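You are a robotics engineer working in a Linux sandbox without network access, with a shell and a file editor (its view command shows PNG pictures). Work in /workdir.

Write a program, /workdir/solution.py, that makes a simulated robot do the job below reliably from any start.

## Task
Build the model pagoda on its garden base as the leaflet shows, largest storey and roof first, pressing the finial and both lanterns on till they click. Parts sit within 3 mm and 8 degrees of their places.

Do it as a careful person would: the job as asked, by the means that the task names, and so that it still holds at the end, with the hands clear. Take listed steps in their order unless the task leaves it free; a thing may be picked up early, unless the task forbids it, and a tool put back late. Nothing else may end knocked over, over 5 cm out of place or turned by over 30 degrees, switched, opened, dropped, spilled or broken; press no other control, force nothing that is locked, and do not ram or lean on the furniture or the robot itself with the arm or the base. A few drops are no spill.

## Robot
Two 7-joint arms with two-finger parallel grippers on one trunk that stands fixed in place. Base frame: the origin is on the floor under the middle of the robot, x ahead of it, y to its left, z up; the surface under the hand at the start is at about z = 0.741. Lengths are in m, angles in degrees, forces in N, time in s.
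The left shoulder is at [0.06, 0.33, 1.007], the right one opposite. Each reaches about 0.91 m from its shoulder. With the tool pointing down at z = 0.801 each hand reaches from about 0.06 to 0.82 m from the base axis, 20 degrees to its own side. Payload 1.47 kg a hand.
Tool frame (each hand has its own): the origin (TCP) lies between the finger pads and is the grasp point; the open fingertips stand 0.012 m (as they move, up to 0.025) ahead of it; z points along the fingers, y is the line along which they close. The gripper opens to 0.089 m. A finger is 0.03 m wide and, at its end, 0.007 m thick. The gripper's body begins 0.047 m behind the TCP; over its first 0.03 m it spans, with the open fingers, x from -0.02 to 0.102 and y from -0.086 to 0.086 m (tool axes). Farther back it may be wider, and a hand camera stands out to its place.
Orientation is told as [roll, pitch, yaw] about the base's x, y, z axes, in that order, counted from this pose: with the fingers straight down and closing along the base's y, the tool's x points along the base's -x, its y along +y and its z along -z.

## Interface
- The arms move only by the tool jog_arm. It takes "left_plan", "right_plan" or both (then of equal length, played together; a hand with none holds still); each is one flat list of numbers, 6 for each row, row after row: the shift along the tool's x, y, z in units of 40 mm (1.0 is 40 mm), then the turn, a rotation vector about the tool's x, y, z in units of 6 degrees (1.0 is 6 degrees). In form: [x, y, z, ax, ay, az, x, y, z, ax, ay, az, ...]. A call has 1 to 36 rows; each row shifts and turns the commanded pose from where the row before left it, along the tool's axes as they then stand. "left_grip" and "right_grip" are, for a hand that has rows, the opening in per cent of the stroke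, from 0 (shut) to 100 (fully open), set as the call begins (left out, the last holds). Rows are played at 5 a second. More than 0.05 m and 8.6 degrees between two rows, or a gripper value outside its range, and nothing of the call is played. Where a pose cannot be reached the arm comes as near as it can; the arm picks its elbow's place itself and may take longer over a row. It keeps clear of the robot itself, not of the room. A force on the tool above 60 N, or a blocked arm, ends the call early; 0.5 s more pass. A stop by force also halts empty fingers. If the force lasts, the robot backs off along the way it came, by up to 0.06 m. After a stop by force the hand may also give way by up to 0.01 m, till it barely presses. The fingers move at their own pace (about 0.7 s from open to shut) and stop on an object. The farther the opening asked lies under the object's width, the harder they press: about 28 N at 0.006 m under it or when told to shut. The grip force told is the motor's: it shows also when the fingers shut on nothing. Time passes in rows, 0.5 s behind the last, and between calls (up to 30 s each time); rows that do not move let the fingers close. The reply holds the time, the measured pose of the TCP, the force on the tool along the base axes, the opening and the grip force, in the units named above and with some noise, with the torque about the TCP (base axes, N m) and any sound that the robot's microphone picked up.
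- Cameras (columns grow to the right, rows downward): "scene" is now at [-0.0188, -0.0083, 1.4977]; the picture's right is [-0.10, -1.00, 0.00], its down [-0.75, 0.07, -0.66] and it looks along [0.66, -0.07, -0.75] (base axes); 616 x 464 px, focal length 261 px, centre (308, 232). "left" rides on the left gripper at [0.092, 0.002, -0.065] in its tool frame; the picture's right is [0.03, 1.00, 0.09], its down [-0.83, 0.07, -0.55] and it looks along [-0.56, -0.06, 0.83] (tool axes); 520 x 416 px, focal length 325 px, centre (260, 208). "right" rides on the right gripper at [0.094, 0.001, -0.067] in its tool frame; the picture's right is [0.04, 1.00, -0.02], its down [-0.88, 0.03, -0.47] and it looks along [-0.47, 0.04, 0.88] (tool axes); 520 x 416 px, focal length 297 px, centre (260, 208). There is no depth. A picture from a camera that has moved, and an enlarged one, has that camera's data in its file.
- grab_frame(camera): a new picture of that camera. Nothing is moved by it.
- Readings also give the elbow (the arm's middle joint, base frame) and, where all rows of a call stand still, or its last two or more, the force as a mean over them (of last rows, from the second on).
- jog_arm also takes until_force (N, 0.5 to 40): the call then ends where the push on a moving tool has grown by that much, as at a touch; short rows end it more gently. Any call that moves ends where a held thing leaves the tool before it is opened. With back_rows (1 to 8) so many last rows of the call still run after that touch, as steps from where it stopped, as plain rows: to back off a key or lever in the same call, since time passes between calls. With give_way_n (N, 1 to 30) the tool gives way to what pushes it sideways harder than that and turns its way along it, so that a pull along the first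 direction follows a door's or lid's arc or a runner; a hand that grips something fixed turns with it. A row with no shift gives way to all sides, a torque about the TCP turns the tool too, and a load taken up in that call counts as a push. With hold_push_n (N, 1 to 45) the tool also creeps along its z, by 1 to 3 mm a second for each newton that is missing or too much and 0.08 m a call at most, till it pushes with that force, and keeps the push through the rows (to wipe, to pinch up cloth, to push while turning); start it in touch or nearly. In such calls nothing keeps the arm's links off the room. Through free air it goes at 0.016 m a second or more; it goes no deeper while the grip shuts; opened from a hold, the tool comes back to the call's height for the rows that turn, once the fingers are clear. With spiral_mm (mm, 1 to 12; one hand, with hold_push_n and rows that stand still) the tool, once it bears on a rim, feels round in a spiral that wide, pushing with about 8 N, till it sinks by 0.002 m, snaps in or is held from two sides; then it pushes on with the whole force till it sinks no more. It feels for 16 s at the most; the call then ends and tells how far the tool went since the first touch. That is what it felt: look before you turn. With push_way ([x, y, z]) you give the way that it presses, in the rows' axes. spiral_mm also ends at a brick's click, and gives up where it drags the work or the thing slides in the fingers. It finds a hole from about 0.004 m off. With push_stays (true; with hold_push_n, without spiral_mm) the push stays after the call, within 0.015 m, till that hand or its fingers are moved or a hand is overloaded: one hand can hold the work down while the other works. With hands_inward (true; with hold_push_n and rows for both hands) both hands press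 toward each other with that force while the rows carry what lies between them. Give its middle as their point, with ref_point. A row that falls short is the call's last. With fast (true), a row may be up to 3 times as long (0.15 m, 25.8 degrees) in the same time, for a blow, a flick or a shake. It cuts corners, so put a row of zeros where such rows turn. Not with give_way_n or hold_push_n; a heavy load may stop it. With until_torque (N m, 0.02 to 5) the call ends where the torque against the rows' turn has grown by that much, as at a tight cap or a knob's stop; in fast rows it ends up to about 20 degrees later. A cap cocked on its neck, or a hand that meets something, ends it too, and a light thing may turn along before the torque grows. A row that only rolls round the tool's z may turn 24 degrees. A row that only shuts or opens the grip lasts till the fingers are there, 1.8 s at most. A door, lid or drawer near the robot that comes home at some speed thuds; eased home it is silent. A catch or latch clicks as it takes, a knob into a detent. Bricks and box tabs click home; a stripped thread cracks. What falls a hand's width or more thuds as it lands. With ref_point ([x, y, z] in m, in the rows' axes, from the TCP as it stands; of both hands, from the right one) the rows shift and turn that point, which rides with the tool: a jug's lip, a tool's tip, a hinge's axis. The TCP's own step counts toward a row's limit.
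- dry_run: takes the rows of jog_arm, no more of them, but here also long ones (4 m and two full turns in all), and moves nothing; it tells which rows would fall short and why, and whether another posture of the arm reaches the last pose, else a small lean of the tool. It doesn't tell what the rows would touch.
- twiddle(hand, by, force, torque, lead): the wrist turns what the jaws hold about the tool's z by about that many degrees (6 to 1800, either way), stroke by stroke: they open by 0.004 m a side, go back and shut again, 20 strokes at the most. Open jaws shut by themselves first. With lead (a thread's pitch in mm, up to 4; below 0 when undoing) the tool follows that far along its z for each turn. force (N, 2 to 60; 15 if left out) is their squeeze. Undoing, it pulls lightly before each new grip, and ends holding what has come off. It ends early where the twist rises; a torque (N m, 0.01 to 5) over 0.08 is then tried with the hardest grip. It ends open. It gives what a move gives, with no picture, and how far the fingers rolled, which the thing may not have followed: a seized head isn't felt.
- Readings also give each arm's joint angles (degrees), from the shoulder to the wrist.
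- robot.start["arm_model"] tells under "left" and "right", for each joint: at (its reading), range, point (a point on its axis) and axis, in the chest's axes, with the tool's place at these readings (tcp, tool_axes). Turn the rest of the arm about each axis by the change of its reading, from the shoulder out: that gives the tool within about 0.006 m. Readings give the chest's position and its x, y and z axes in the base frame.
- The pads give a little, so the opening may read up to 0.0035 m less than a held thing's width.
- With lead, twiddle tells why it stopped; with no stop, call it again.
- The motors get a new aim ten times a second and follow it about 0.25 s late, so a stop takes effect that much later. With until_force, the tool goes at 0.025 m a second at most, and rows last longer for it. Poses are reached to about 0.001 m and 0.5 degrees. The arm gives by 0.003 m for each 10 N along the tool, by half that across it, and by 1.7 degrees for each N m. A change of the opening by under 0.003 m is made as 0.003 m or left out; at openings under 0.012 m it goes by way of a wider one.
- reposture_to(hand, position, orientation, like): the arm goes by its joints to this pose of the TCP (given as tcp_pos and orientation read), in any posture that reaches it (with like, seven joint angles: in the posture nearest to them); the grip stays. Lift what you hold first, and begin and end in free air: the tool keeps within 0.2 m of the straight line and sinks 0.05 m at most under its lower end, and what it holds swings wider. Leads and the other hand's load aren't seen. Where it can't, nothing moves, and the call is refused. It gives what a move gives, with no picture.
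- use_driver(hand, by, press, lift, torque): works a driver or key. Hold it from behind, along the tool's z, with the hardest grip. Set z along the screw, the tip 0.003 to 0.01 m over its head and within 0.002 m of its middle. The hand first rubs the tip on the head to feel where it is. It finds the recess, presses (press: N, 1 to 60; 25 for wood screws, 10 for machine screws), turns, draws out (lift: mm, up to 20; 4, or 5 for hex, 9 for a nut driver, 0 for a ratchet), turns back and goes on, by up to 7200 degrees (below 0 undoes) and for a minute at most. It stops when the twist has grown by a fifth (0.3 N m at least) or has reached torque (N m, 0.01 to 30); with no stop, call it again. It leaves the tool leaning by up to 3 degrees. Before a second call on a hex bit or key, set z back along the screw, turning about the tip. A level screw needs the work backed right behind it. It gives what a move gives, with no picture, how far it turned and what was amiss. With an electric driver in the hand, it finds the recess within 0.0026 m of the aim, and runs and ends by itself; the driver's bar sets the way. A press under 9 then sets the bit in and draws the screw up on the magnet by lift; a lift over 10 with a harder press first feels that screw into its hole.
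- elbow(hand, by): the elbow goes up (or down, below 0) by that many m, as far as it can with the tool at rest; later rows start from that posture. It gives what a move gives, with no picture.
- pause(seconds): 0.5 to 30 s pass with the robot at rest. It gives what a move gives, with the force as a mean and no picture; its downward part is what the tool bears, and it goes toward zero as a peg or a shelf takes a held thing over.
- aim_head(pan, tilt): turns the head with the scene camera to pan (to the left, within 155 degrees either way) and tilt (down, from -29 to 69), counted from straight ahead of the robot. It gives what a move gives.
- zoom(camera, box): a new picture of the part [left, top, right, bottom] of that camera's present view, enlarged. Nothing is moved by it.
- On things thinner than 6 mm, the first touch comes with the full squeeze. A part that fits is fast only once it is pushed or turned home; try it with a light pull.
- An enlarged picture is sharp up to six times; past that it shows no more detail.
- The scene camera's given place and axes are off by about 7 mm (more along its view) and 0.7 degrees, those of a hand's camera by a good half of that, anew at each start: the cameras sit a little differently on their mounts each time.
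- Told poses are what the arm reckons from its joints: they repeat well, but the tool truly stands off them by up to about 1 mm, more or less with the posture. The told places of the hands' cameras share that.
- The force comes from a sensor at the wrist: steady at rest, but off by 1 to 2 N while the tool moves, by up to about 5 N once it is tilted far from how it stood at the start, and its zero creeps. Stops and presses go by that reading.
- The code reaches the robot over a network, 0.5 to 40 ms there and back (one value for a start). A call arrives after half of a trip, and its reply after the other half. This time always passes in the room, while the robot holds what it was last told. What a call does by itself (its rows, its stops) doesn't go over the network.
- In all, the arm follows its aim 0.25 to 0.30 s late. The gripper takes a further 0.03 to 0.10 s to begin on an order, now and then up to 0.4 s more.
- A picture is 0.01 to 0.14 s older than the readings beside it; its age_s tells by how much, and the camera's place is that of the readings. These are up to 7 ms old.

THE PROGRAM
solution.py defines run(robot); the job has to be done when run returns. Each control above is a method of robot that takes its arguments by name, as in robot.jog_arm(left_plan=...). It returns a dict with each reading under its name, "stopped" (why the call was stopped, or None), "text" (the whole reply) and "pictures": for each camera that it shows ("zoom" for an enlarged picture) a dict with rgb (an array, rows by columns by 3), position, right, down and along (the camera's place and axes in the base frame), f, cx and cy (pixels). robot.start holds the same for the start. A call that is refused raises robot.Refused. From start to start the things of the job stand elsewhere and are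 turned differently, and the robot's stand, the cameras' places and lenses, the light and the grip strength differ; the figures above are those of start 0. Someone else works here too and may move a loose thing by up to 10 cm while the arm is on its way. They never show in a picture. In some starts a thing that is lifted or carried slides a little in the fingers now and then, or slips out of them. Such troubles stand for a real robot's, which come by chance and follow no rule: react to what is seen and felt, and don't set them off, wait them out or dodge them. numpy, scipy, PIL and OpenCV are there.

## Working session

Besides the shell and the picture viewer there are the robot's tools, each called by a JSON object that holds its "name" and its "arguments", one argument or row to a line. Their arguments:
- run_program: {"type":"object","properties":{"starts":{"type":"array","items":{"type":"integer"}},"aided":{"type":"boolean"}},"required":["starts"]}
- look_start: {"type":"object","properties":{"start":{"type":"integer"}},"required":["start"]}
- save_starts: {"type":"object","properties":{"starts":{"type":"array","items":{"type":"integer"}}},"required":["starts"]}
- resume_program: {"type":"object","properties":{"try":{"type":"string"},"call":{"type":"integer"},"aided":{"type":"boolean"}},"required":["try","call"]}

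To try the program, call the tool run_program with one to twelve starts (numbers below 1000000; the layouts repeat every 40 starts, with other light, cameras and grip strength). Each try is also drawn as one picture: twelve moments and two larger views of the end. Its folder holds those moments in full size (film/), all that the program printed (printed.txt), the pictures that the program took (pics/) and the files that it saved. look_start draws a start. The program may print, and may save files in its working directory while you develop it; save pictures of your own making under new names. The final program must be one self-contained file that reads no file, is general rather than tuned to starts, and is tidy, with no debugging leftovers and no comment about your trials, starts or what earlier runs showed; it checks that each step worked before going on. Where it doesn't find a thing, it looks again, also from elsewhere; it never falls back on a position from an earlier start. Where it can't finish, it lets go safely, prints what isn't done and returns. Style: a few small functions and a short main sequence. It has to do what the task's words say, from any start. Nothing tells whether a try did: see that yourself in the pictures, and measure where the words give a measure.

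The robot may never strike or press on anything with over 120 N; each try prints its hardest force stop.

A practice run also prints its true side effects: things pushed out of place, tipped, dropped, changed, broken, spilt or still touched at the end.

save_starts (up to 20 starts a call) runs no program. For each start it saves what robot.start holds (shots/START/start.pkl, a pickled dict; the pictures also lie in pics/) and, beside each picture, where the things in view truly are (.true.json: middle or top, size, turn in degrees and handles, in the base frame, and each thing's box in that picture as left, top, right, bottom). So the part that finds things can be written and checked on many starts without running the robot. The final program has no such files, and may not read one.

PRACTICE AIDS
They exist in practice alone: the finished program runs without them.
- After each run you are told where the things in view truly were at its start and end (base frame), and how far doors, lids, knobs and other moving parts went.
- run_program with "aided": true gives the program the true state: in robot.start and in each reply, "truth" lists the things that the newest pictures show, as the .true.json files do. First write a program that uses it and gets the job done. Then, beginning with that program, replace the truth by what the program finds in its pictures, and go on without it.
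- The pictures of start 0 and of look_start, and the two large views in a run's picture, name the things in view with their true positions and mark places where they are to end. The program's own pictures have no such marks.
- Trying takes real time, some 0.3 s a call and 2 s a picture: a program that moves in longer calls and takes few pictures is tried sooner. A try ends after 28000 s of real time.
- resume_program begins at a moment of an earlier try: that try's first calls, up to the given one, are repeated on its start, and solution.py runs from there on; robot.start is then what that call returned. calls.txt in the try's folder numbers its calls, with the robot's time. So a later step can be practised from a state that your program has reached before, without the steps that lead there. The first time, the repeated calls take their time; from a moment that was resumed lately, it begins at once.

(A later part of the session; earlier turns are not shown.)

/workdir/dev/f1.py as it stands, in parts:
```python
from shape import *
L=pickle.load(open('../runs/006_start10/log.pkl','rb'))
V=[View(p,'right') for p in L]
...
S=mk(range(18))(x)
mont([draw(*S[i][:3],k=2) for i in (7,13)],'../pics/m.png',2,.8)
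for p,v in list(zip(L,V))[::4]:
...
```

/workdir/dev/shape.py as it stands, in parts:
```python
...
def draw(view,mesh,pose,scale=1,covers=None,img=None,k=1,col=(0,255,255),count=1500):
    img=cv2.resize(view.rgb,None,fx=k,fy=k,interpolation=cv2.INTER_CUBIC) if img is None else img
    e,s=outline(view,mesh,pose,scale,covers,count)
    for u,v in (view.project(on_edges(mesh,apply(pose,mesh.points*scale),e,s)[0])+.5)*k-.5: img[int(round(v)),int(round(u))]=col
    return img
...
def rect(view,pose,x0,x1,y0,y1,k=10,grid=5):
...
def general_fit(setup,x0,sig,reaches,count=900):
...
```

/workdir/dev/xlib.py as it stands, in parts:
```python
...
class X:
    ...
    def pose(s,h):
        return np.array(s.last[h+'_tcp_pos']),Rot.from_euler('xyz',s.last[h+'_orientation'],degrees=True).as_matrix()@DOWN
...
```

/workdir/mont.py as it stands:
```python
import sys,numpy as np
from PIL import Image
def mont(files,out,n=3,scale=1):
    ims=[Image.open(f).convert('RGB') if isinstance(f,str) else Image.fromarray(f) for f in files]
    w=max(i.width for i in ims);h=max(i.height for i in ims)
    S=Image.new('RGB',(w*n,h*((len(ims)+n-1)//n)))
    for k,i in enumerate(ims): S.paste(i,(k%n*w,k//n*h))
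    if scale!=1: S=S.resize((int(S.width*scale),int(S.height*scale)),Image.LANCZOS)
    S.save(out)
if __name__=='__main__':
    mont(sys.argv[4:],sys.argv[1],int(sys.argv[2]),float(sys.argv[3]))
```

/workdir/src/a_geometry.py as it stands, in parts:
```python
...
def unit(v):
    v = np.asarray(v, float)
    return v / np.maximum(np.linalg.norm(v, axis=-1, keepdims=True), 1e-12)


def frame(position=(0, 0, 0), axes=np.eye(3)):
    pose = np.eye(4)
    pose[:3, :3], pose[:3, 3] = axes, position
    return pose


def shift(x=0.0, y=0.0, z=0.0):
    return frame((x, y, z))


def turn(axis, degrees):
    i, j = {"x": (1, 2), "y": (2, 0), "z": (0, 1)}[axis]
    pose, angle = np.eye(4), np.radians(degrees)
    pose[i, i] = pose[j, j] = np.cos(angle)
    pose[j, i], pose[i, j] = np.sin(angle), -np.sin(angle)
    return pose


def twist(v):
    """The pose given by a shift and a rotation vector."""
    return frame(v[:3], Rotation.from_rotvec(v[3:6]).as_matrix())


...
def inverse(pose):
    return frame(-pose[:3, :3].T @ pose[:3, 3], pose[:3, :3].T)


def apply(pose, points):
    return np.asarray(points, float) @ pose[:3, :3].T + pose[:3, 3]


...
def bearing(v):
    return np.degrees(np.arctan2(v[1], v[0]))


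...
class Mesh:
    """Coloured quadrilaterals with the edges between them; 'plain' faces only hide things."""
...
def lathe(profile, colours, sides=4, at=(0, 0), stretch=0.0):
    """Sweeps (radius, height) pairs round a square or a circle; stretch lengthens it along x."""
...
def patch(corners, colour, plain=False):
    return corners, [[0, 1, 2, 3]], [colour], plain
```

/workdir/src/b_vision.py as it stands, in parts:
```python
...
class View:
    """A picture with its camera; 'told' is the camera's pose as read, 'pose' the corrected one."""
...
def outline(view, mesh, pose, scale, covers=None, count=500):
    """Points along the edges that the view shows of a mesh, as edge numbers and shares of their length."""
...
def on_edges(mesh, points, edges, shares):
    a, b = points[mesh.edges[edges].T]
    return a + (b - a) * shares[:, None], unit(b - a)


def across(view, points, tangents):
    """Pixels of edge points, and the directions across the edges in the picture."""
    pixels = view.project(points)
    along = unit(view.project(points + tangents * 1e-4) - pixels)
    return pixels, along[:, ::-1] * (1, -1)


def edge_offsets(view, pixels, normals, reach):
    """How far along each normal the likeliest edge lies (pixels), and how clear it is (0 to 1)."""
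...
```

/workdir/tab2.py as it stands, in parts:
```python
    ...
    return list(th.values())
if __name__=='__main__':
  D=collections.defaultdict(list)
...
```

{"name": "run_program", "arguments": {
  "starts": [10]
}}

```text
start 10: the program ran to its end; ended at 85 s after 183 calls; force stops 0; side effects: none; picture: runs/008_start10/film.png
truly, at the start (base frame, m): pagoda storey middle [0.576, -0.215, 0.776], turned 110.0 degrees; pagoda roof middle [0.695, 0.243, 0.767], turned -173.0 degrees; pagoda storey middle [0.607, -0.401, 0.773], turned 22.0 degrees; pagoda roof middle [0.697, 0.114, 0.767], turned -89.0 degrees; pagoda storey middle [0.597, -0.141, 0.773], turned -40.0 degrees; pagoda roof middle [0.575, 0.263, 0.767], turned -96.0 degrees; pagoda storey middle [0.583, -0.299, 0.773], turned 17.0 degrees; pagoda roof middle [0.579, 0.151, 0.767], turned 156.0 degrees; pagoda storey middle [0.649, -0.159, 0.773], turned -100.0 degrees; pagoda roof middle [0.735, 0.355, 0.767], turned -99.0 degrees; heart pillar middle [0.743, -0.41, 0.889], turned 60.0 degrees; spire block middle [0.684, -0.208, 0.763], turned -168.0 degrees; ringed spire middle [0.531, -0.19, 0.769], turned -77.0 degrees; stone stair middle [0.671, -0.402, 0.764], turned -172.0 degrees; stone lantern middle [0.738, -0.265, 0.776], turned -146.0 degrees; stone lantern middle [0.714, -0.374, 0.766], turned -103.0 degrees
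truly, at the end (base frame, m): pagoda storey middle [0.576, -0.215, 0.776], turned 110.0 degrees; pagoda roof middle [0.695, 0.243, 0.767], turned -173.0 degrees; pagoda roof middle [0.697, 0.114, 0.767], turned -89.0 degrees; pagoda storey middle [0.597, -0.141, 0.773], turned -40.0 degrees; pagoda roof middle [0.575, 0.263, 0.767], turned -96.0 degrees; pagoda roof middle [0.579, 0.151, 0.767], turned 156.0 degrees; pagoda storey middle [0.649, -0.159, 0.773], turned -100.0 degrees; pagoda roof middle [0.735, 0.355, 0.767], turned -99.0 degrees; spire block middle [0.684, -0.208, 0.763], turned -168.0 degrees; ringed spire middle [0.531, -0.19, 0.769], turned -77.0 degrees; stone lantern middle [0.738, -0.265, 0.776], turned -146.0 degrees; stone lantern middle [0.714, -0.374, 0.766], turned -103.0 degrees; garden base middle [0.67, -0.026, 0.771], turned -88.0 degrees; green craft board middle [0.651, -0.026, 0.768], turned -88.0 degrees; right pencil drawer middle [0.68, -0.113, 0.662], slid to 0.0323 (shut 0.0, open 0.3); calculator plus button middle [0.808, 0.089, 0.765], slid to -0.0 (shut 0.0, open 0.002)
truly, parts that move: right pencil drawer slides from 0 (shut) to 300 (open) mm: 32.3 at the start, 32.3 to 32.3 on the way, 32.3 at the end; calculator plus button slides from 0 (shut) to 2 (open) mm: -0 at the start, -0 to -0 on the way, -0 at the end
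0.3] w 0.0889 t 47.7 0.85
zero [  8.3 -27.5   3.8] [3.9, 15.8, -111.2]
zero [  8.3 -27.5   3.8] [3.9, 15.8, -111.2]
zero [  8.3 -27.5   3.8] [3.9, 15.8, -111.2]
go right [ 0.62 -0.07  0.9 ] err [  7.4 -26.7   2.9] 39.79 None [19.5, 64.7, -5.2, 26.3, -166.0, -76.4, 129.3] F [0.1, 0.1, -0.4] w 0.0889 t 51.0 0.69
go right [ 0.62 -0.07  0.9 ] err [  6.8 -27.3   3.3] 38.39 None [19.9, 63.9, -6.4, 27.6, -165.0, -76.0, 130.4] F [-0.1, 0.0, 0.1] w 0.0889 t 51.7 0.58
go right [ 0.62 -0.07  0.9 ] err [  5.5 -27.1   3.2] 37.22 None [20.2, 65.6, -7.3, 24.6, -164.8, -77.7, 132.0] F [-0.1, 0.0, 0.0] w 0.0889 t 52.5 0.68
go right [ 0.62 -0.07  0.9 ] err [  5.1 -26.6   2.7] 36.42 None [20.4, 65.1, -7.4, 25.7, -164.9, -77.3, 132.8] F [-0.1, 0.0, 0.0] w 0.0889 t 53.2 0.52
go right [ 0.62 -0.07  0.9 ] err [  4.7 -26.4   2.4] 35.53 None [20.7, 65.3, -8.4, 25.2, -164.4, -77.5, 133.8] F [0.0, -0.1, 0.1] w 0.0889 t 53.9 0.53
go right [ 0.62 -0.07  0.9 ] err [  3.5 -26.3   2.8] 34.96 None [20.8, 65.3, -8.5, 25.3, -164.2, -77.7, 134.3] F [0.1, 0.0, 0.1] w 0.0889 t 54.7 0.54
down [  4.3 -26.4   3.8] [2.9, 14.1, -117.7]
down [  4.7 -25.6   3. ] [2.9, 14.2, -117.7]
down [  4.8 -25.8   3.2] [2.9, 14.1, -117.7]
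down [  4.6 -24.8   3.2] [2.8, 14.0, -117.7]
down [  5.2 -24.7   3.1] [2.8, 14.1, -117.7]
down [  5.9 -24.2   3.5] [2.9, 14.1, -117.7]
down [  6.2 -24.2   3.4] [2.9, 14.1, -117.7]
down [  6.3 -24.1   3.5] [2.8, 14.1, -117.7]
down [  6.3 -23.    3.7] [2.9, 14.1, -117.7]
down [  7.5 -23.    3.3] [2.9, 14.2, -117.7]
down [  7.4 -22.7   3.3] [2.9, 14.1, -117.7]
down [  7.2 -21.7   4.4] [2.9, 14.1, -117.7]
down [  8.4 -22.2   4.1] [2.9, 14.2, -117.7]
down [  8.  -21.1   3.7] [2.9, 14.2, -117.7]
side [-3.5 22.3 -4.1] [2.9, 14.2, -117.7]
side [-3.4 22.4 -4. ] [2.9, 14.2, -117.7]
side [-3.5 22.3 -4. ] [2.9, 14.2, -117.7]
side [-3.5 22.3 -4. ] [2.9, 14.2, -117.7]
side [-2.8 21.4 -3.9] [3.0, 14.2, -117.7]
side [-2.8 21.5 -3.9] [2.9, 14.2, -117.7]
side [-2.8 21.5 -3.9] [2.9, 14.2, -117.7]
side [-2.8 21.5 -3.9] [2.9, 14.2, -117.7]
side [-2.8 21.5 -3.9] [2.9, 14.2, -117.7]
side [-2.8 21.5 -3.9] [2.9, 14.2, -117.7]
side [-2.8 21.5 -3.9] [2.9, 14.2, -117.7]
side [-2.8 21.5 -3.9] [2.9, 14.2, -117.7]
side [-3.3 21.7 -3.7] [2.9, 14.2, -117.7]
side [-3.2 21.8 -3.8] [2.9, 14.2, -117.7]
side [-3.9 22.9 -3.9] [2.9, 14.1, -117.7]
side [-3.8 22.8 -3.9] [2.9, 14.1, -117.7]
updown [-4.9 23.4 -3.7] [3.1, 14.1, -117.7]
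updown [-4.5 22.7 -3.1] [3.1, 14.1, -117.7]
updown [-4.6 22.8 -3.1] [3.1, 14.1, -117.6]
```

```bash
cd /workdir; d=$(ls -d runs/*|tail -1); grep -A12 fine $d/printed.txt | cut -c1-120;  python3 -c "
import pickle
from mont import mont
L=pickle.load(open('$d/log.pkl','rb'))
g=lambda t:[p['rgb'] for p in L if p['tag']==t+'z']
mont([g('roof1')[0],g('roof3')[3],g('roof3')[4],g('roof5')[1],g('holder')[0],g('holder')[3],g('rod')[3],g('spire')[4],g('base')[-12],g('base')[-9],g('base')[-8],g('base')[-5]],'pics/m.png',4,.85)
"
```

```text
fine
go right [ 0.62 -0.07  0.9 ] err [  8.4 -27.7   3.8] 41.54 None [18.8, 66.1, -4.0, 23.5, -166.3, -77.6, 127.8] F [-0.1, 
zero [  8.3 -27.5   3.8] [3.9, 15.8, -111.2]
zero [  8.3 -27.5   3.8] [3.9, 15.8, -111.2]
zero [  8.3 -27.5   3.8] [3.9, 15.8, -111.2]
go right [ 0.62 -0.07  0.9 ] err [  7.4 -26.7   2.9] 39.79 None [19.5, 64.7, -5.2, 26.3, -166.0, -76.4, 129.3] F [0.1, 0
go right [ 0.62 -0.07  0.9 ] err [  6.8 -27.3   3.3] 38.39 None [19.9, 63.9, -6.4, 27.6, -165.0, -76.0, 130.4] F [-0.1, 
go right [ 0.62 -0.07  0.9 ] err [  5.5 -27.1   3.2] 37.22 None [20.2, 65.6, -7.3, 24.6, -164.8, -77.7, 132.0] F [-0.1, 
go right [ 0.62 -0.07  0.9 ] err [  5.1 -26.6   2.7] 36.42 None [20.4, 65.1, -7.4, 25.7, -164.9, -77.3, 132.8] F [-0.1, 
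go right [ 0.62 -0.07  0.9 ] err [  4.7 -26.4   2.4] 35.53 None [20.7, 65.3, -8.4, 25.2, -164.4, -77.5, 133.8] F [0.0, -
go right [ 0.62 -0.07  0.9 ] err [  3.5 -26.3   2.8] 34.96 None [20.8, 65.3, -8.5, 25.3, -164.2, -77.7, 134.3] F [0.1, 0
down [  4.3 -26.4   3.8] [2.9, 14.1, -117.7]
down [  4.7 -25.6   3. ] [2.9, 14.2, -117.7]
```

View /workdir/pics/m.png

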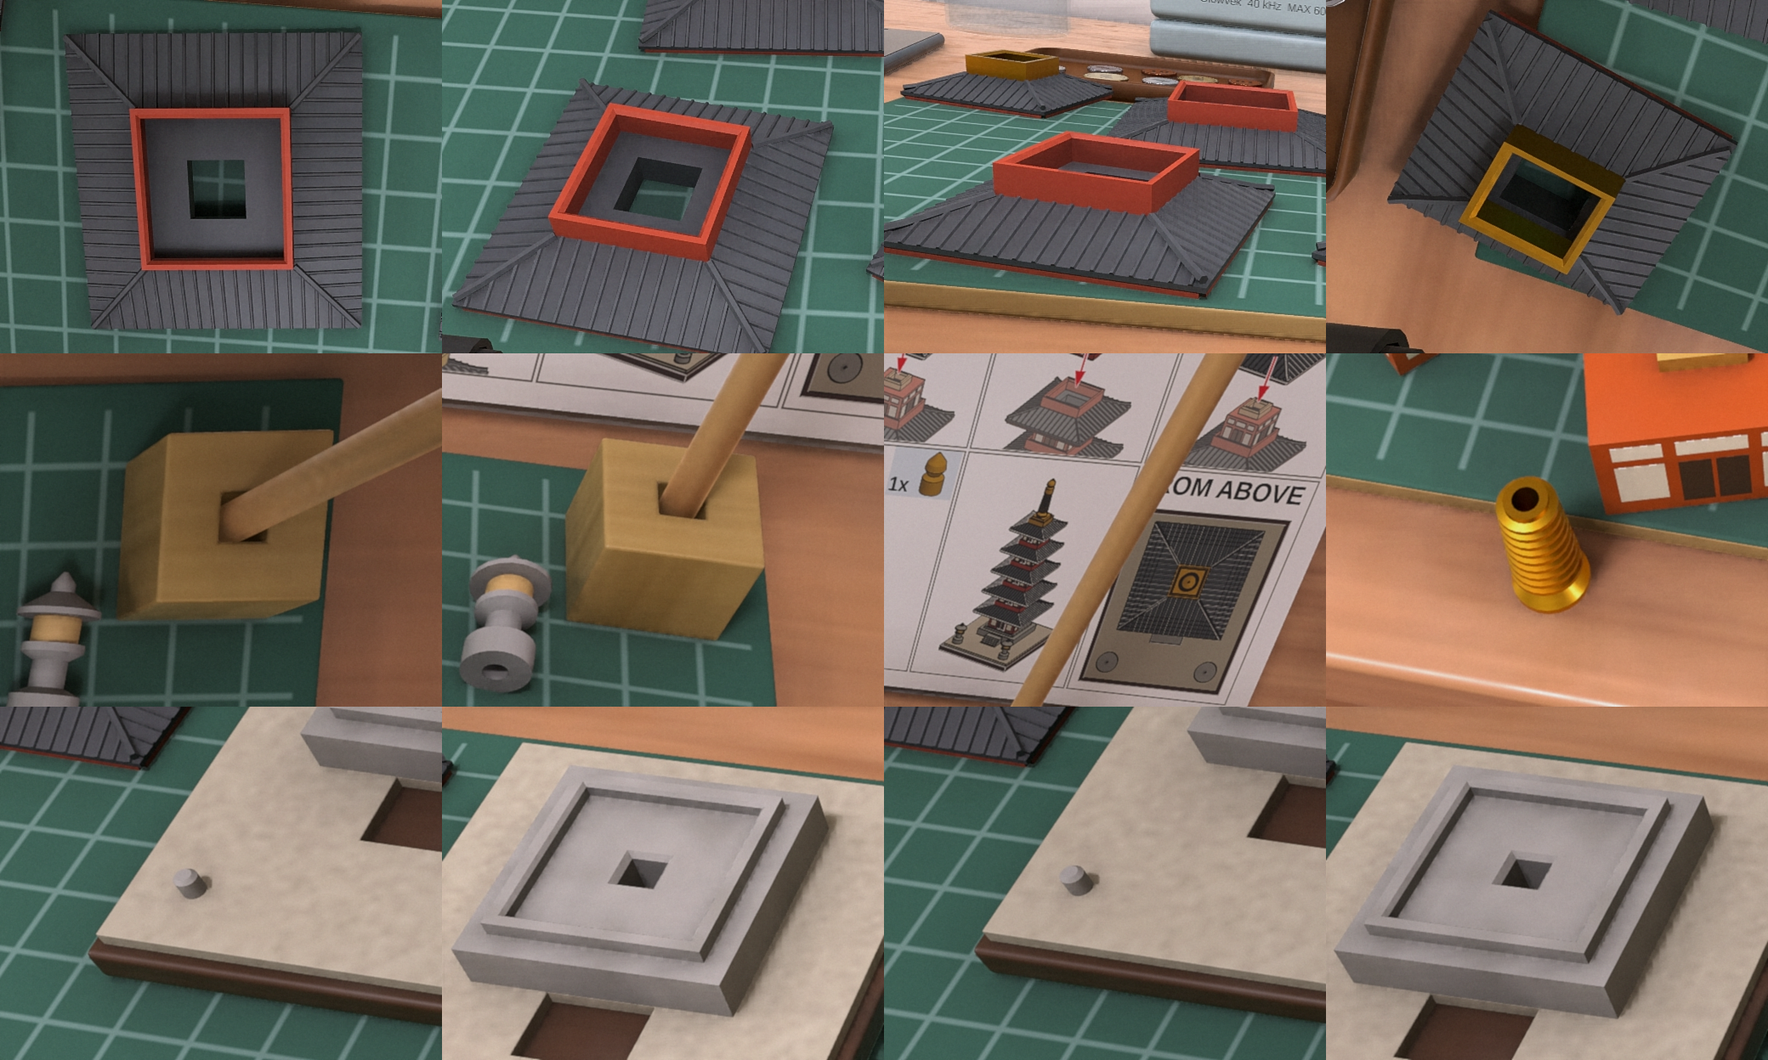

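```bash
cd /workdir; grep -E "^(go|rep)" runs/008_start10/printed.txt | head -17 | cut -c1-260 | sed 's/F \[.*//'; cd dev; cat > k1.py <<'E'
from shape import *
import re
for s in (10,0,3):
  M=pickle.load(open(f'../shots/{s}/start.pkl','rb'))['arm_model']
  for h in HANDS:
    m=M[h]
    def chain(q):
        T=np.eye(4);out=[]
        for a,p,d in zip(m['axis'],m['point'],np.radians(np.array(q)-m['at'])):
            out.append((apply(T,p),T[:3,:3]@unit(a)))
            R=Rotation.from_rotvec(unit(a)*d).as_matrix();T=T@frame(p-R@p,R)
        return out,T@frame(m['tcp'],np.array(m['tool_axes']).T)
    o,T=chain([0]*7)
    if s==10:
        print(h,[(np.round(p*1000,1).tolist(),np.round(a,2).tolist()) for p,a in o])
    print(T[:3].ravel())
E
python3 k1.py
```

```text
repost [0.3597, 0.4002, 1.1001] [-11.7, -32.6, -1.2, 124.8, -0.4, 87.8, -12.6] 3.4 2.28
repost [0.3603, -0.3998, 1.0996] [-11.1, -32.6, -1.4, 124.8, -0.8, 87.7, -12.2] 7.0 2.35
go left [0.6399 0.2    1.0134] err [ 0.3  0.5 -1.1] 0.44 None [0.1, 16.1, 15.6, 92.4, -8.0, 62.9, 18.1] 
go left [0.6641 0.1887 0.9851] err [ 0.5  0.5 -0.1] 0.14 None [-3.3, 32.1, 24.0, 72.6, -12.7, 77.8, -50.0] 
go left [0.6641 0.2113 0.9851] err [-0.1 -0.7 -0.3] 0.24 None [10.8, 29.0, 0.6, 74.8, -0.2, 76.0, 81.2] 
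go left [0.462  0.2    0.8548] err [-0.6  0.6  0.6] 0.37 None [24.7, -4.1, 5.3, 163.3, -143.9, 52.0, 167.2] 
go left [0.4461 0.2    0.7445] err [ 1.5 -0.1  7.8] 2.24 None [10.3, 59.7, 20.9, 152.5, -155.6, 132.5, 175.4] 
go left [0.36 0.4  1.1 ] err [  68.4 -156.3 -271.6] 76.5 None [-8.9, 4.1, 37.3, 173.3, -150.7, 74.7, 176.1] 
go right [ 0.5887 -0.25    1.1263] err [-0.8  0.5  1. ] 0.11 None [-4.7, -4.6, 14.0, 102.3, -2.3, 62.5, 10.3] 
go right [ 0.6569 -0.2106  1.0901] err [-0.4 -0.2 -1. ] 0.22 None [0.8, 32.5, 18.7, 53.3, -9.8, 95.5, -64.2] 
go right [ 0.6487 -0.2465  1.1319] err [ 1.2 -0.4  0.9] 0.23 None [14.9, 29.3, -4.6, 50.6, -7.8, 98.5, 79.5] 
go right [ 0.4098 -0.2924  0.9951] err [-0.2 -0.  -0.6] 0.14 None [-4.0, -47.3, -18.6, 179.5, -65.6, -16.7, 38.7] 
go right [ 0.3865 -0.25    0.8066] err [ 21.  -38.7 173.6] 33.67 None [-43.0, -42.1, 19.2, 180.9, -62.2, -45.5, 46.7] 
go right [ 0.4989 -0.026   0.7271] err [ -90.3 -261.7  251.9] 43.33 None [-44.9, -42.2, 21.8, 180.8, -61.4, -46.7, 47.3] 
go right [ 0.5481 -0.026   0.7949] err [-139.7 -261.   183.6] 11.94 None [-46.0, -42.3, 23.2, 180.8, -61.1, -47.4, 47.6] 
go right [ 0.6624 -0.0691  0.8906] err [-33.2 -29.4  13.1] 11.86 None [17.8, 62.4, -1.8, 30.5, -167.0, -74.1, 123.5] 
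go right [ 0.62 -0.07  0.9 ] err [  8.4 -27.7   3.8] 41.54 None [18.8, 66.1, -4.0, 23.5, -166.3, -77.6, 127.8] 
left [([60.0, 330.0, 0.0], [0.0, 0.0, -1.0]), ([60.0, 330.0, 0.0], [0.0, 1.0, 0.0]), ([60.0, 329.9, 293.0], [0.0, -0.0, -1.0]), ([112.5, 330.0, 293.0], [0.0, 1.0, 0.0]), ([35.0, 330.0, 635.6], [0.0, -0.0, -1.0]), ([35.0, 330.0, 635.6], [0.0, 1.0, 0.0]), ([-40.9, 330.0, 732.5], [0.0, 0.0, -1.0])]
[-1.    -0.    -0.    -0.041  0.    -1.    -0.     0.33  -0.    -0.     1.     0.882]
right [([60.0, -330.0, 0.0], [0.0, 0.0, 1.0]), ([60.0, -330.0, 0.0], [-0.0, 1.0, 0.0]), ([60.0, -330.0, 293.1], [0.0, 0.0, 1.0]), ([112.6, -330.0, 293.0], [-0.0, 1.0, -0.0]), ([35.2, -329.9, 635.5], [0.0, 0.0, 1.0]), ([35.2, -329.9, 635.5], [-0.0, 1.0, 0.0]), ([-40.8, -330.1, 732.4], [0.0, 0.0, 1.0])]
[-1.     0.     0.    -0.041 -0.    -1.     0.    -0.33   0.     0.     1.     0.882]
[-1.     0.     0.    -0.041 -0.    -1.    -0.     0.33   0.    -0.     1.     0.882]
[-1.    -0.     0.    -0.041  0.    -1.    -0.    -0.33   0.    -0.     1.     0.882]
[-1.    -0.     0.    -0.041  0.    -1.    -0.     0.33   0.    -0.     1.     0.882]
[-1.     0.    -0.    -0.041 -0.    -1.     0.    -0.33  -0.     0.     1.     0.882]
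```

```bash
cd /workdir/dev; cat > f2.py <<'E'
from shape import *
import functools
L=pickle.load(open('../runs/008_start10/log.pkl','rb'))
V=[View(p,p['cam']) for p in L]
g=lambda t,cam=None:[v for v,p in zip(V,L) if p['tag']==t and cam in(None,p['cam'])]
CR=np.r_[np.array([-2.869,-3.257,4.183])*MM,np.radians([-0.409,0.448,0.055])]
bn='cx gx gy gz px pz ro ri rz ch hole hch pegx pegy pegr pegz recx recy wz wo fz pch'.split()
bp=[-21.1,77.9,65.4,12,36.5,23.6,30,25.8,26.5,.3,5.2,1.3,-81.5,48.3,2.6,16.4,-58.7,14.9,9,1,23.6,.5]
@functools.lru_cache(None)
def base(p):
    cx,gx,gy,gz,px,pz,ro,ri,rz,ch,hole,hch,pegx,pegy,pegr,pegz,recx,recy,wz,wo,fz,pch=p
    return Mesh(lathe([(gy,wz),(gy,gz),(0,gz)],'gravel',at=(cx,0),stretch=gx-gy),
      lathe([(px,gz),(px,pz),(ro,pz),(ro,rz),(ri+ch,rz),(ri,fz),(hole+hch,fz),(hole,fz-hch),(hole,gz),(0,gz)],'stone'),
      *[lathe([(pegr,gz),(pegr,pegz-pch),(pegr-pch,pegz),(0,pegz)],'stone',16,at=(pegx,s*pegy)) for s in(-1,1)],
      patch([(recx,-recy,gz),(-px,-recy,gz),(-px,recy,gz),(recx,recy,gz)],'dark'))
P0=shift(.67,-.026,.757)@turn('z',2)@shift(.021)@twist([.00025,.0003,.0011,0,0,.0035])
def show(n,x): print(' '.join(f'{a}={b:.2f}' for a,b in zip(n,x)))
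def pp(P): return (P[:3,3]*1000).round(1),round(bearing(P[:3,0]),1)
for v in V:
    if v.camera=='right': v.pose=v.told@twist(CR)
if __name__=='__main__':
  V6=[View(p,'right',twist(CR)) for p in pickle.load(open('../runs/006_start10/log.pkl','rb'))]
  vs=V6[1::2]+g('basez','right')[5:]
  def setup(x): return [(v,base(tuple(x[6:])),P0@twist(x[:6]),None) for v in vs]
  x=general_fit(setup,[0]*6+bp,[.001]*3+[1e-4,1e-4,.01]+[1,1,1,.001]+[1]*18,[5,4,3,3,2]); show(bn,x[6:]); P0=P0@twist(x[:6]); print(pp(P0)); B=base(tuple(x[6:]))
  rn='e ez rw rz0 rz ri fz hole'.split()
  @functools.lru_cache(None)
  def roof(p):
    e,ez,rw,rz0,rz,ri,fz,hole=p
    return Mesh(lathe([(hole,0),(e,0),(e,ez),(rw,rz0),(rw,rz),(ri,rz),(ri-.3,fz),(hole,fz),(hole,0)],['a','a','a','r','r','r','a','a']))
  RP=[shift(x,y,.7575)@turn('z',a) for x,y,a in((.695,.243,-173),(.697,.114,-89),(.575,.263,-96),(.579,.151,156),(.735,.355,-99))]
  rp=[[e,2.5,rw,13,20,rw-2,13,10] for e,rw in zip((49.5,46,42,38,34.5),(25,22.7,20.4,18,14))]
  def mk(zoom):
    def setup(x):
        for v in V:
            if v.camera=='left': v.pose=v.told@twist(x)
        if not zoom: return [(v,m,P,None) for v in g('wide','left')[:4] for m,P in [(B,P0)]+[(roof(tuple(a)),b) for a,b in zip(rp,RP)]]
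        return [(v,B,P0,None) for v in g('basez','left')[:3]]+[(v,roof(tuple(rp[k])),RP[k],None) for k in range(5) for v in g(f'roof{k+1}z')]
    return setup
  import io,contextlib
  def quiet(*a,**k):
    with contextlib.redirect_stdout(io.StringIO()): return general_fit(*a,**k)
  best=None
  # coarse start for the left camera from the base's corners in one picture
  v=g('wide','left')[0]; e,s=outline(v,B,P0,1); px,n=across(v,*on_edges(B,apply(P0,B.points),e,s))
  sc=[(edge_offsets(v,px+(a,b),n,1)[1].mean(),a,b) for a in range(-14,15) for b in range(-14,15)]; _,a,b=max(sc)
  CL=quiet(mk(0),[0,0,0,b/v.f,-a/v.f,0],[.005]*3+[.02]*3,[4,4,3,3,2,2]); CL=quiet(mk(1),CL,[.005]*3+[.02]*3,[8,6,5])
  def setup(x):
    for v in V:
        if v.camera=='left': v.pose=v.told@twist(x[:6])
    out=[(v,B,P0,None) for v in g('basez','left')[:3]]
    for k in range(5):
        y=x[6+12*k:18+12*k]; out+=[(v,roof(tuple(y[4:])),RP[k]@twist([*y[:3],0,0,y[3]]),None) for v in g(f'roof{k+1}z')]
    return out
  x=general_fit(setup,np.r_[CL,np.ravel([[0]*4+p for p in rp])],[.003]*3+[.01]*3+([.002,.002,1e-6,.02]+[1.5]*8)*5,[7,6,5,4,3,2],400)
  print('CL',x[:6].round(5).tolist())
  for k in range(5): y=x[6+12*k:18+12*k]; show(rn,y[4:]); print(pp(RP[k]@twist([*y[:3],0,0,y[3]])))
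  S=setup(x); ims=[draw(*S[i][:3]) for i in (16,17,24)]
  sn='w h cw cz cch hole hch'.split()
  @functools.lru_cache(None)
  def storey(p):
    w,h,cw,cz,cch,hole,hch=p
    return Mesh(lathe([(hole,0),(w,0),(w,h),(cw,h),(cw,cz-cch),(cw-cch,cz),(hole+hch,cz),(hole,cz-hch),(hole,0)],list('rrrwwwww')))
  for k,(xx,y,a,w,h) in enumerate(((.576,-.215,110,25,33),(.607,-.401,22,22.4,26.5),(.597,-.141,-40,20,26.5),(.583,-.299,17,17.6,26.5),(.649,-.159,-100,15.3,26.5))):
    P=shift(xx,y,.7575)@turn('z',a)
    def setup(x): return [(v,storey(tuple(x[3:])),P@twist([*x[:2],0,0,0,x[2]]),None) for v in g(f'st{k+1}z')]
    x=quiet(setup,[0,0,0,w,h,9.3,h+5,1,5.5,1],[.002,.002,.02]+[1]*7,[8,6,5,4,3,2]); show(sn,x[3:]); S=setup(x); print(pp(S[0][2]))
    if k in(0,1,3):
        Q=S[0][2]; Q=min((Q@turn('z',90*i) for i in range(4)),key=lambda q:-q[0,1])
        ims.append(rect(S[3][0],Q@shift(0,-x[3]*MM)@turn('x',90),-27,27,-3,40,9.6))
    if k==0: ims.append(draw(*S[3][:3]))
  P=shift(.743,-.41,.7575)@turn('z',2)
  def setup(x): return [(v,Mesh(lathe([(x[3],0),(x[3],x[4]),(x[5],x[4]),(x[5],0)],'w')),P@twist([*x[:2],0,0,0,x[2]]),None) for v in g('holderz')]
  x=quiet(setup,[0,0,0,18,30,5.5],[.002,.002,.02]+[3]*3,[14,12,8,6,5,4,3,2]); print(x[3:],pp(setup(x)[0][2]), pp(inverse(P0)@setup(x)[0][2])); ims.append(draw(*setup(x)[3][:3]))
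  mont(ims,'../pics/m.png',4,.9)
E
time python3 f2.py 2>&1 | grep -v -i -E "warn|methods|ret ="
```

```text
median px [0.34, 0.37, 0.21, 0.35, 0.23, 0.54, 0.35, 0.87, 0.53, 0.15, 0.33, 0.4, 0.61, 2.32, 2.1, 1.02, 1.02, 0.9, 1.04, 1.05, 0.78]
cx=-21.23 gx=77.69 gy=65.26 gz=12.00 px=36.50 pz=23.55 ro=29.83 ri=25.61 rz=25.80 ch=0.20 hole=5.11 hch=1.39 pegx=-81.63 pegy=48.09 pegr=2.85 pegz=16.53 recx=-58.71 recy=14.90 wz=8.67 wo=1.00 fz=23.34 pch=0.07
(array([691.3, -24.9, 758.5]), np.float64(2.2))
median px [0.31, 0.81, 0.42, 1.07, 0.59, 1.67, 0.55, 0.77, 0.61, 1.24, 1.52, 1.47, 1.59, 0.59, 0.99, 0.58, 1.24, 1.5, 1.45, 0.97, 0.69, 0.51, 1.01, 1.41, 0.75, 1.54, 0.57, 0.83]
CL [0.00039, -0.00407, -0.00479, -0.00254, 0.00245, -0.00079]
e=50.16 ez=2.66 rw=24.78 rz0=13.37 rz=19.75 ri=23.08 fz=12.92 hole=9.95
(array([694.7, 243.5, 757.5]), np.float64(-173.4))
e=46.13 ez=2.30 rw=22.76 rz0=13.21 rz=19.52 ri=20.82 fz=11.58 hole=9.73
(array([696.7, 114.1, 757.5]), np.float64(-88.8))
e=42.34 ez=2.53 rw=20.91 rz0=13.22 rz=20.08 ri=19.06 fz=10.78 hole=9.72
(array([573.9, 263.4, 757.5]), np.float64(-95.7))
e=38.51 ez=2.21 rw=17.93 rz0=12.96 rz=20.28 ri=16.15 fz=10.67 hole=9.65
(array([577.9, 151.1, 757.5]), np.float64(156.2))
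e=34.40 ez=2.64 rw=14.06 rz0=12.89 rz=19.62 ri=13.10 fz=12.83 hole=10.30
(array([735. , 356.6, 757.5]), np.float64(-98.7))
w=24.96 h=32.26 cw=9.34 cz=38.15 cch=1.17 hole=5.22 hch=1.25
(array([ 575.7, -214.2,  757.5]), np.float64(109.6))
w=22.55 h=25.89 cw=9.36 cz=31.72 cch=1.21 hole=5.25 hch=1.23
(array([ 606.4, -401.3,  757.5]), np.float64(21.8))
w=20.23 h=25.79 cw=9.37 cz=31.72 cch=1.19 hole=5.25 hch=1.20
(array([ 596.9, -140.5,  757.5]), np.float64(-40.4))
w=17.88 h=23.68 cw=9.38 cz=29.56 cch=1.19 hole=5.28 hch=1.21
(array([ 582.6, -298.9,  757.5]), np.float64(17.3))
w=15.44 h=25.31 cw=9.39 cz=31.32 cch=1.19 hole=5.23 hch=1.24
(array([ 648.9, -158.2,  757.5]), np.float64(-100.1))
[19.028 27.013  5.602] (array([ 742.5, -409.7,  757.5]), np.float64(2.0)) (array([  36.6, -386.5,   -1. ]), np.float64(-0.1))
real	0m6.872s
user	0m7.514s
sys	0m0.624s
```

View /workdir/pics/m.png

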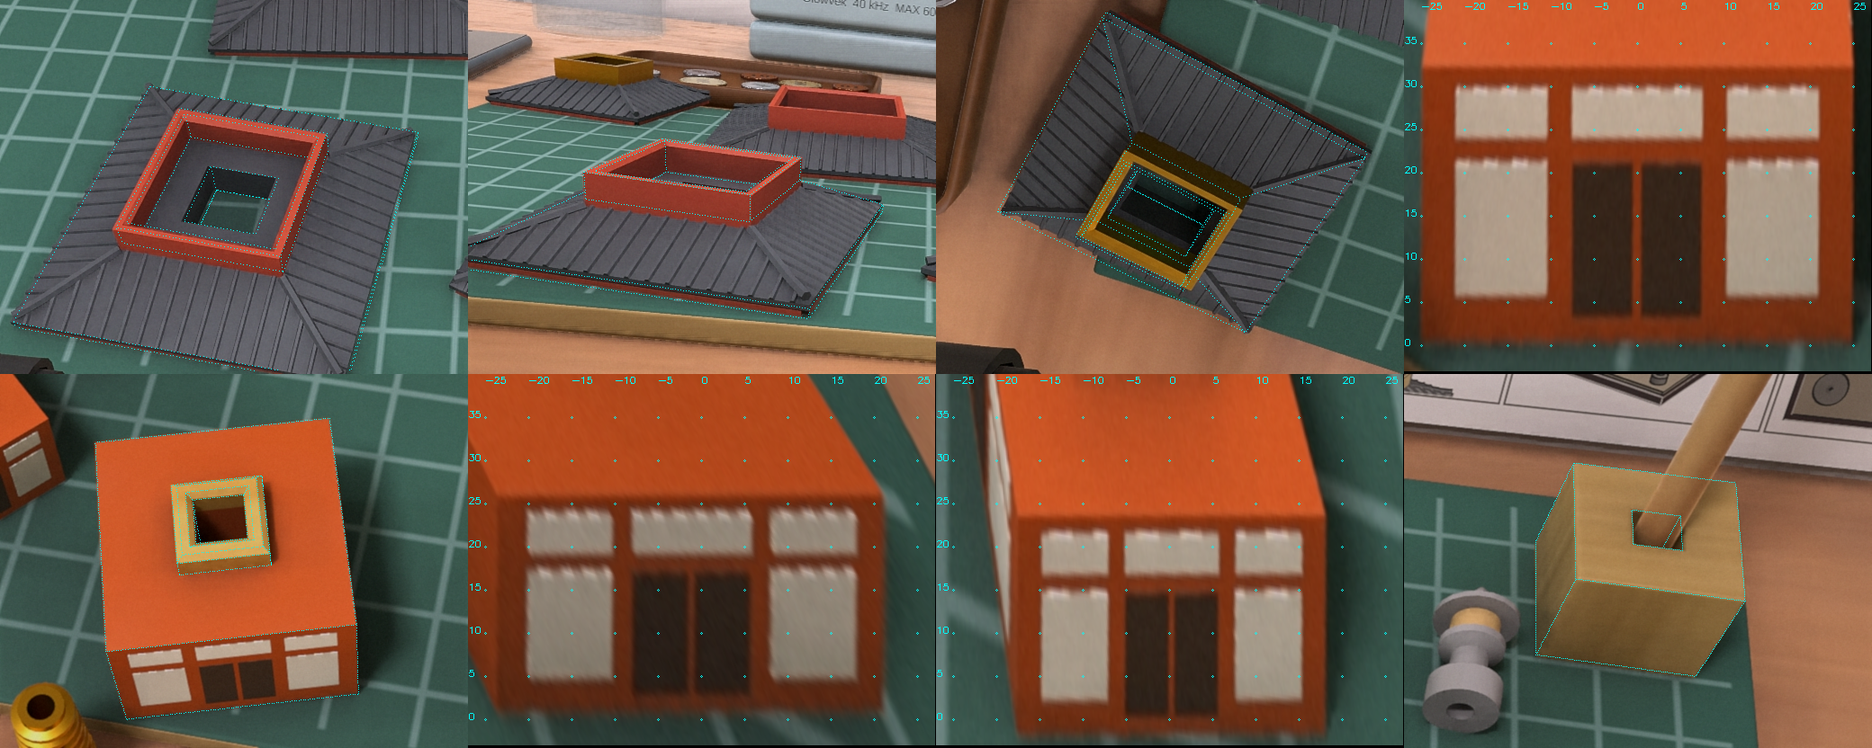

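```bash
cd /workdir/dev; cat > f3.py <<'E'
from shape import *
import io,contextlib,functools
def quiet(*a,**k):
    with contextlib.redirect_stdout(io.StringIO()): return general_fit(*a,**k)
C={'right':twist(np.r_[np.array([-2.869,-3.257,4.183])*MM,np.radians([-0.409,0.448,0.055])]),'left':twist([0.00039, -0.00407, -0.00479, -0.00254, 0.00245, -0.00079]),'scene':np.eye(4)}
L=pickle.load(open('../runs/007_start10/log.pkl','rb'))
V=[View(p,p['cam'],C[p['cam']]) for p in L]
for v,p in zip(V,L): v.tool=frame(*p['poses']['right']); v.w=p['widths']['right']
g=lambda t,cam=None:[v for v,p in zip(V,L) if p['tag']==t and cam in(None,p['cam'])]
def tip(w): return .012+np.sqrt(.055**2-(w/2-.009)**2)-.04204
def facing(v,P):
    e=apply(inverse(P),v.pose[:3,3]); return P@turn('z',bearing(e)+90)@turn('x',90)
if __name__=='__main__':
  ims=[]
  G=g('grip')
  ims.append(rect(G[1],G[1].tool@turn('x',-90),-100,140,-40,260,2.1,20))
  ims.append(rect(G[3],G[3].tool@turn('z',90)@turn('x',-90),-110,110,-40,260,2.1,20))
  G=g('gripz')
  ims.append(rect(G[1],G[1].tool@shift(0,-.02)@turn('x',-90),-40,40,-35,70,6,10))
  ims.append(rect(G[4],G[4].tool@shift(.012)@turn('z',90)@turn('x',-90),-20,62,-35,70,6,10))
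  print([(v.w,tip(v.w)) for v in G])
  for n,w,zt in (('lantern',.02,.008),('finial',.013,.006),('block',.023,.005)):
    v=g(n+'z')[0]; P=v.tool@shift(0,0,tip(w)+zt)@turn('x',180)
    ims.append(rect(v,facing(v,P),-16,16,-3,39,15,2 if 0 else 5))
  v=g('stair_prez')[0]
  ims.append(rect(G[3],G[3].tool@shift(.012)@turn('z',90)@turn('x',-90),-5,77,-35,70,6,10))
  mont(ims,'../pics/m.png',4,.9)
E
time python3 f3.py 2>&1 | grep -v -i -E "warn|methods|ret ="
```

```text
[(0.0889, np.float64(0.012011129592437823)), (0.0295, np.float64(0.024658606015144476)), (0.0889, np.float64(0.012011129592437823)), (0.05, np.float64(0.022581288467691467)), (0.0202, np.float64(0.024948998899779938)), (0.0, np.float64(0.024218639865002146))]
real	0m2.204s
user	0m1.874s
sys	0m0.518s
```

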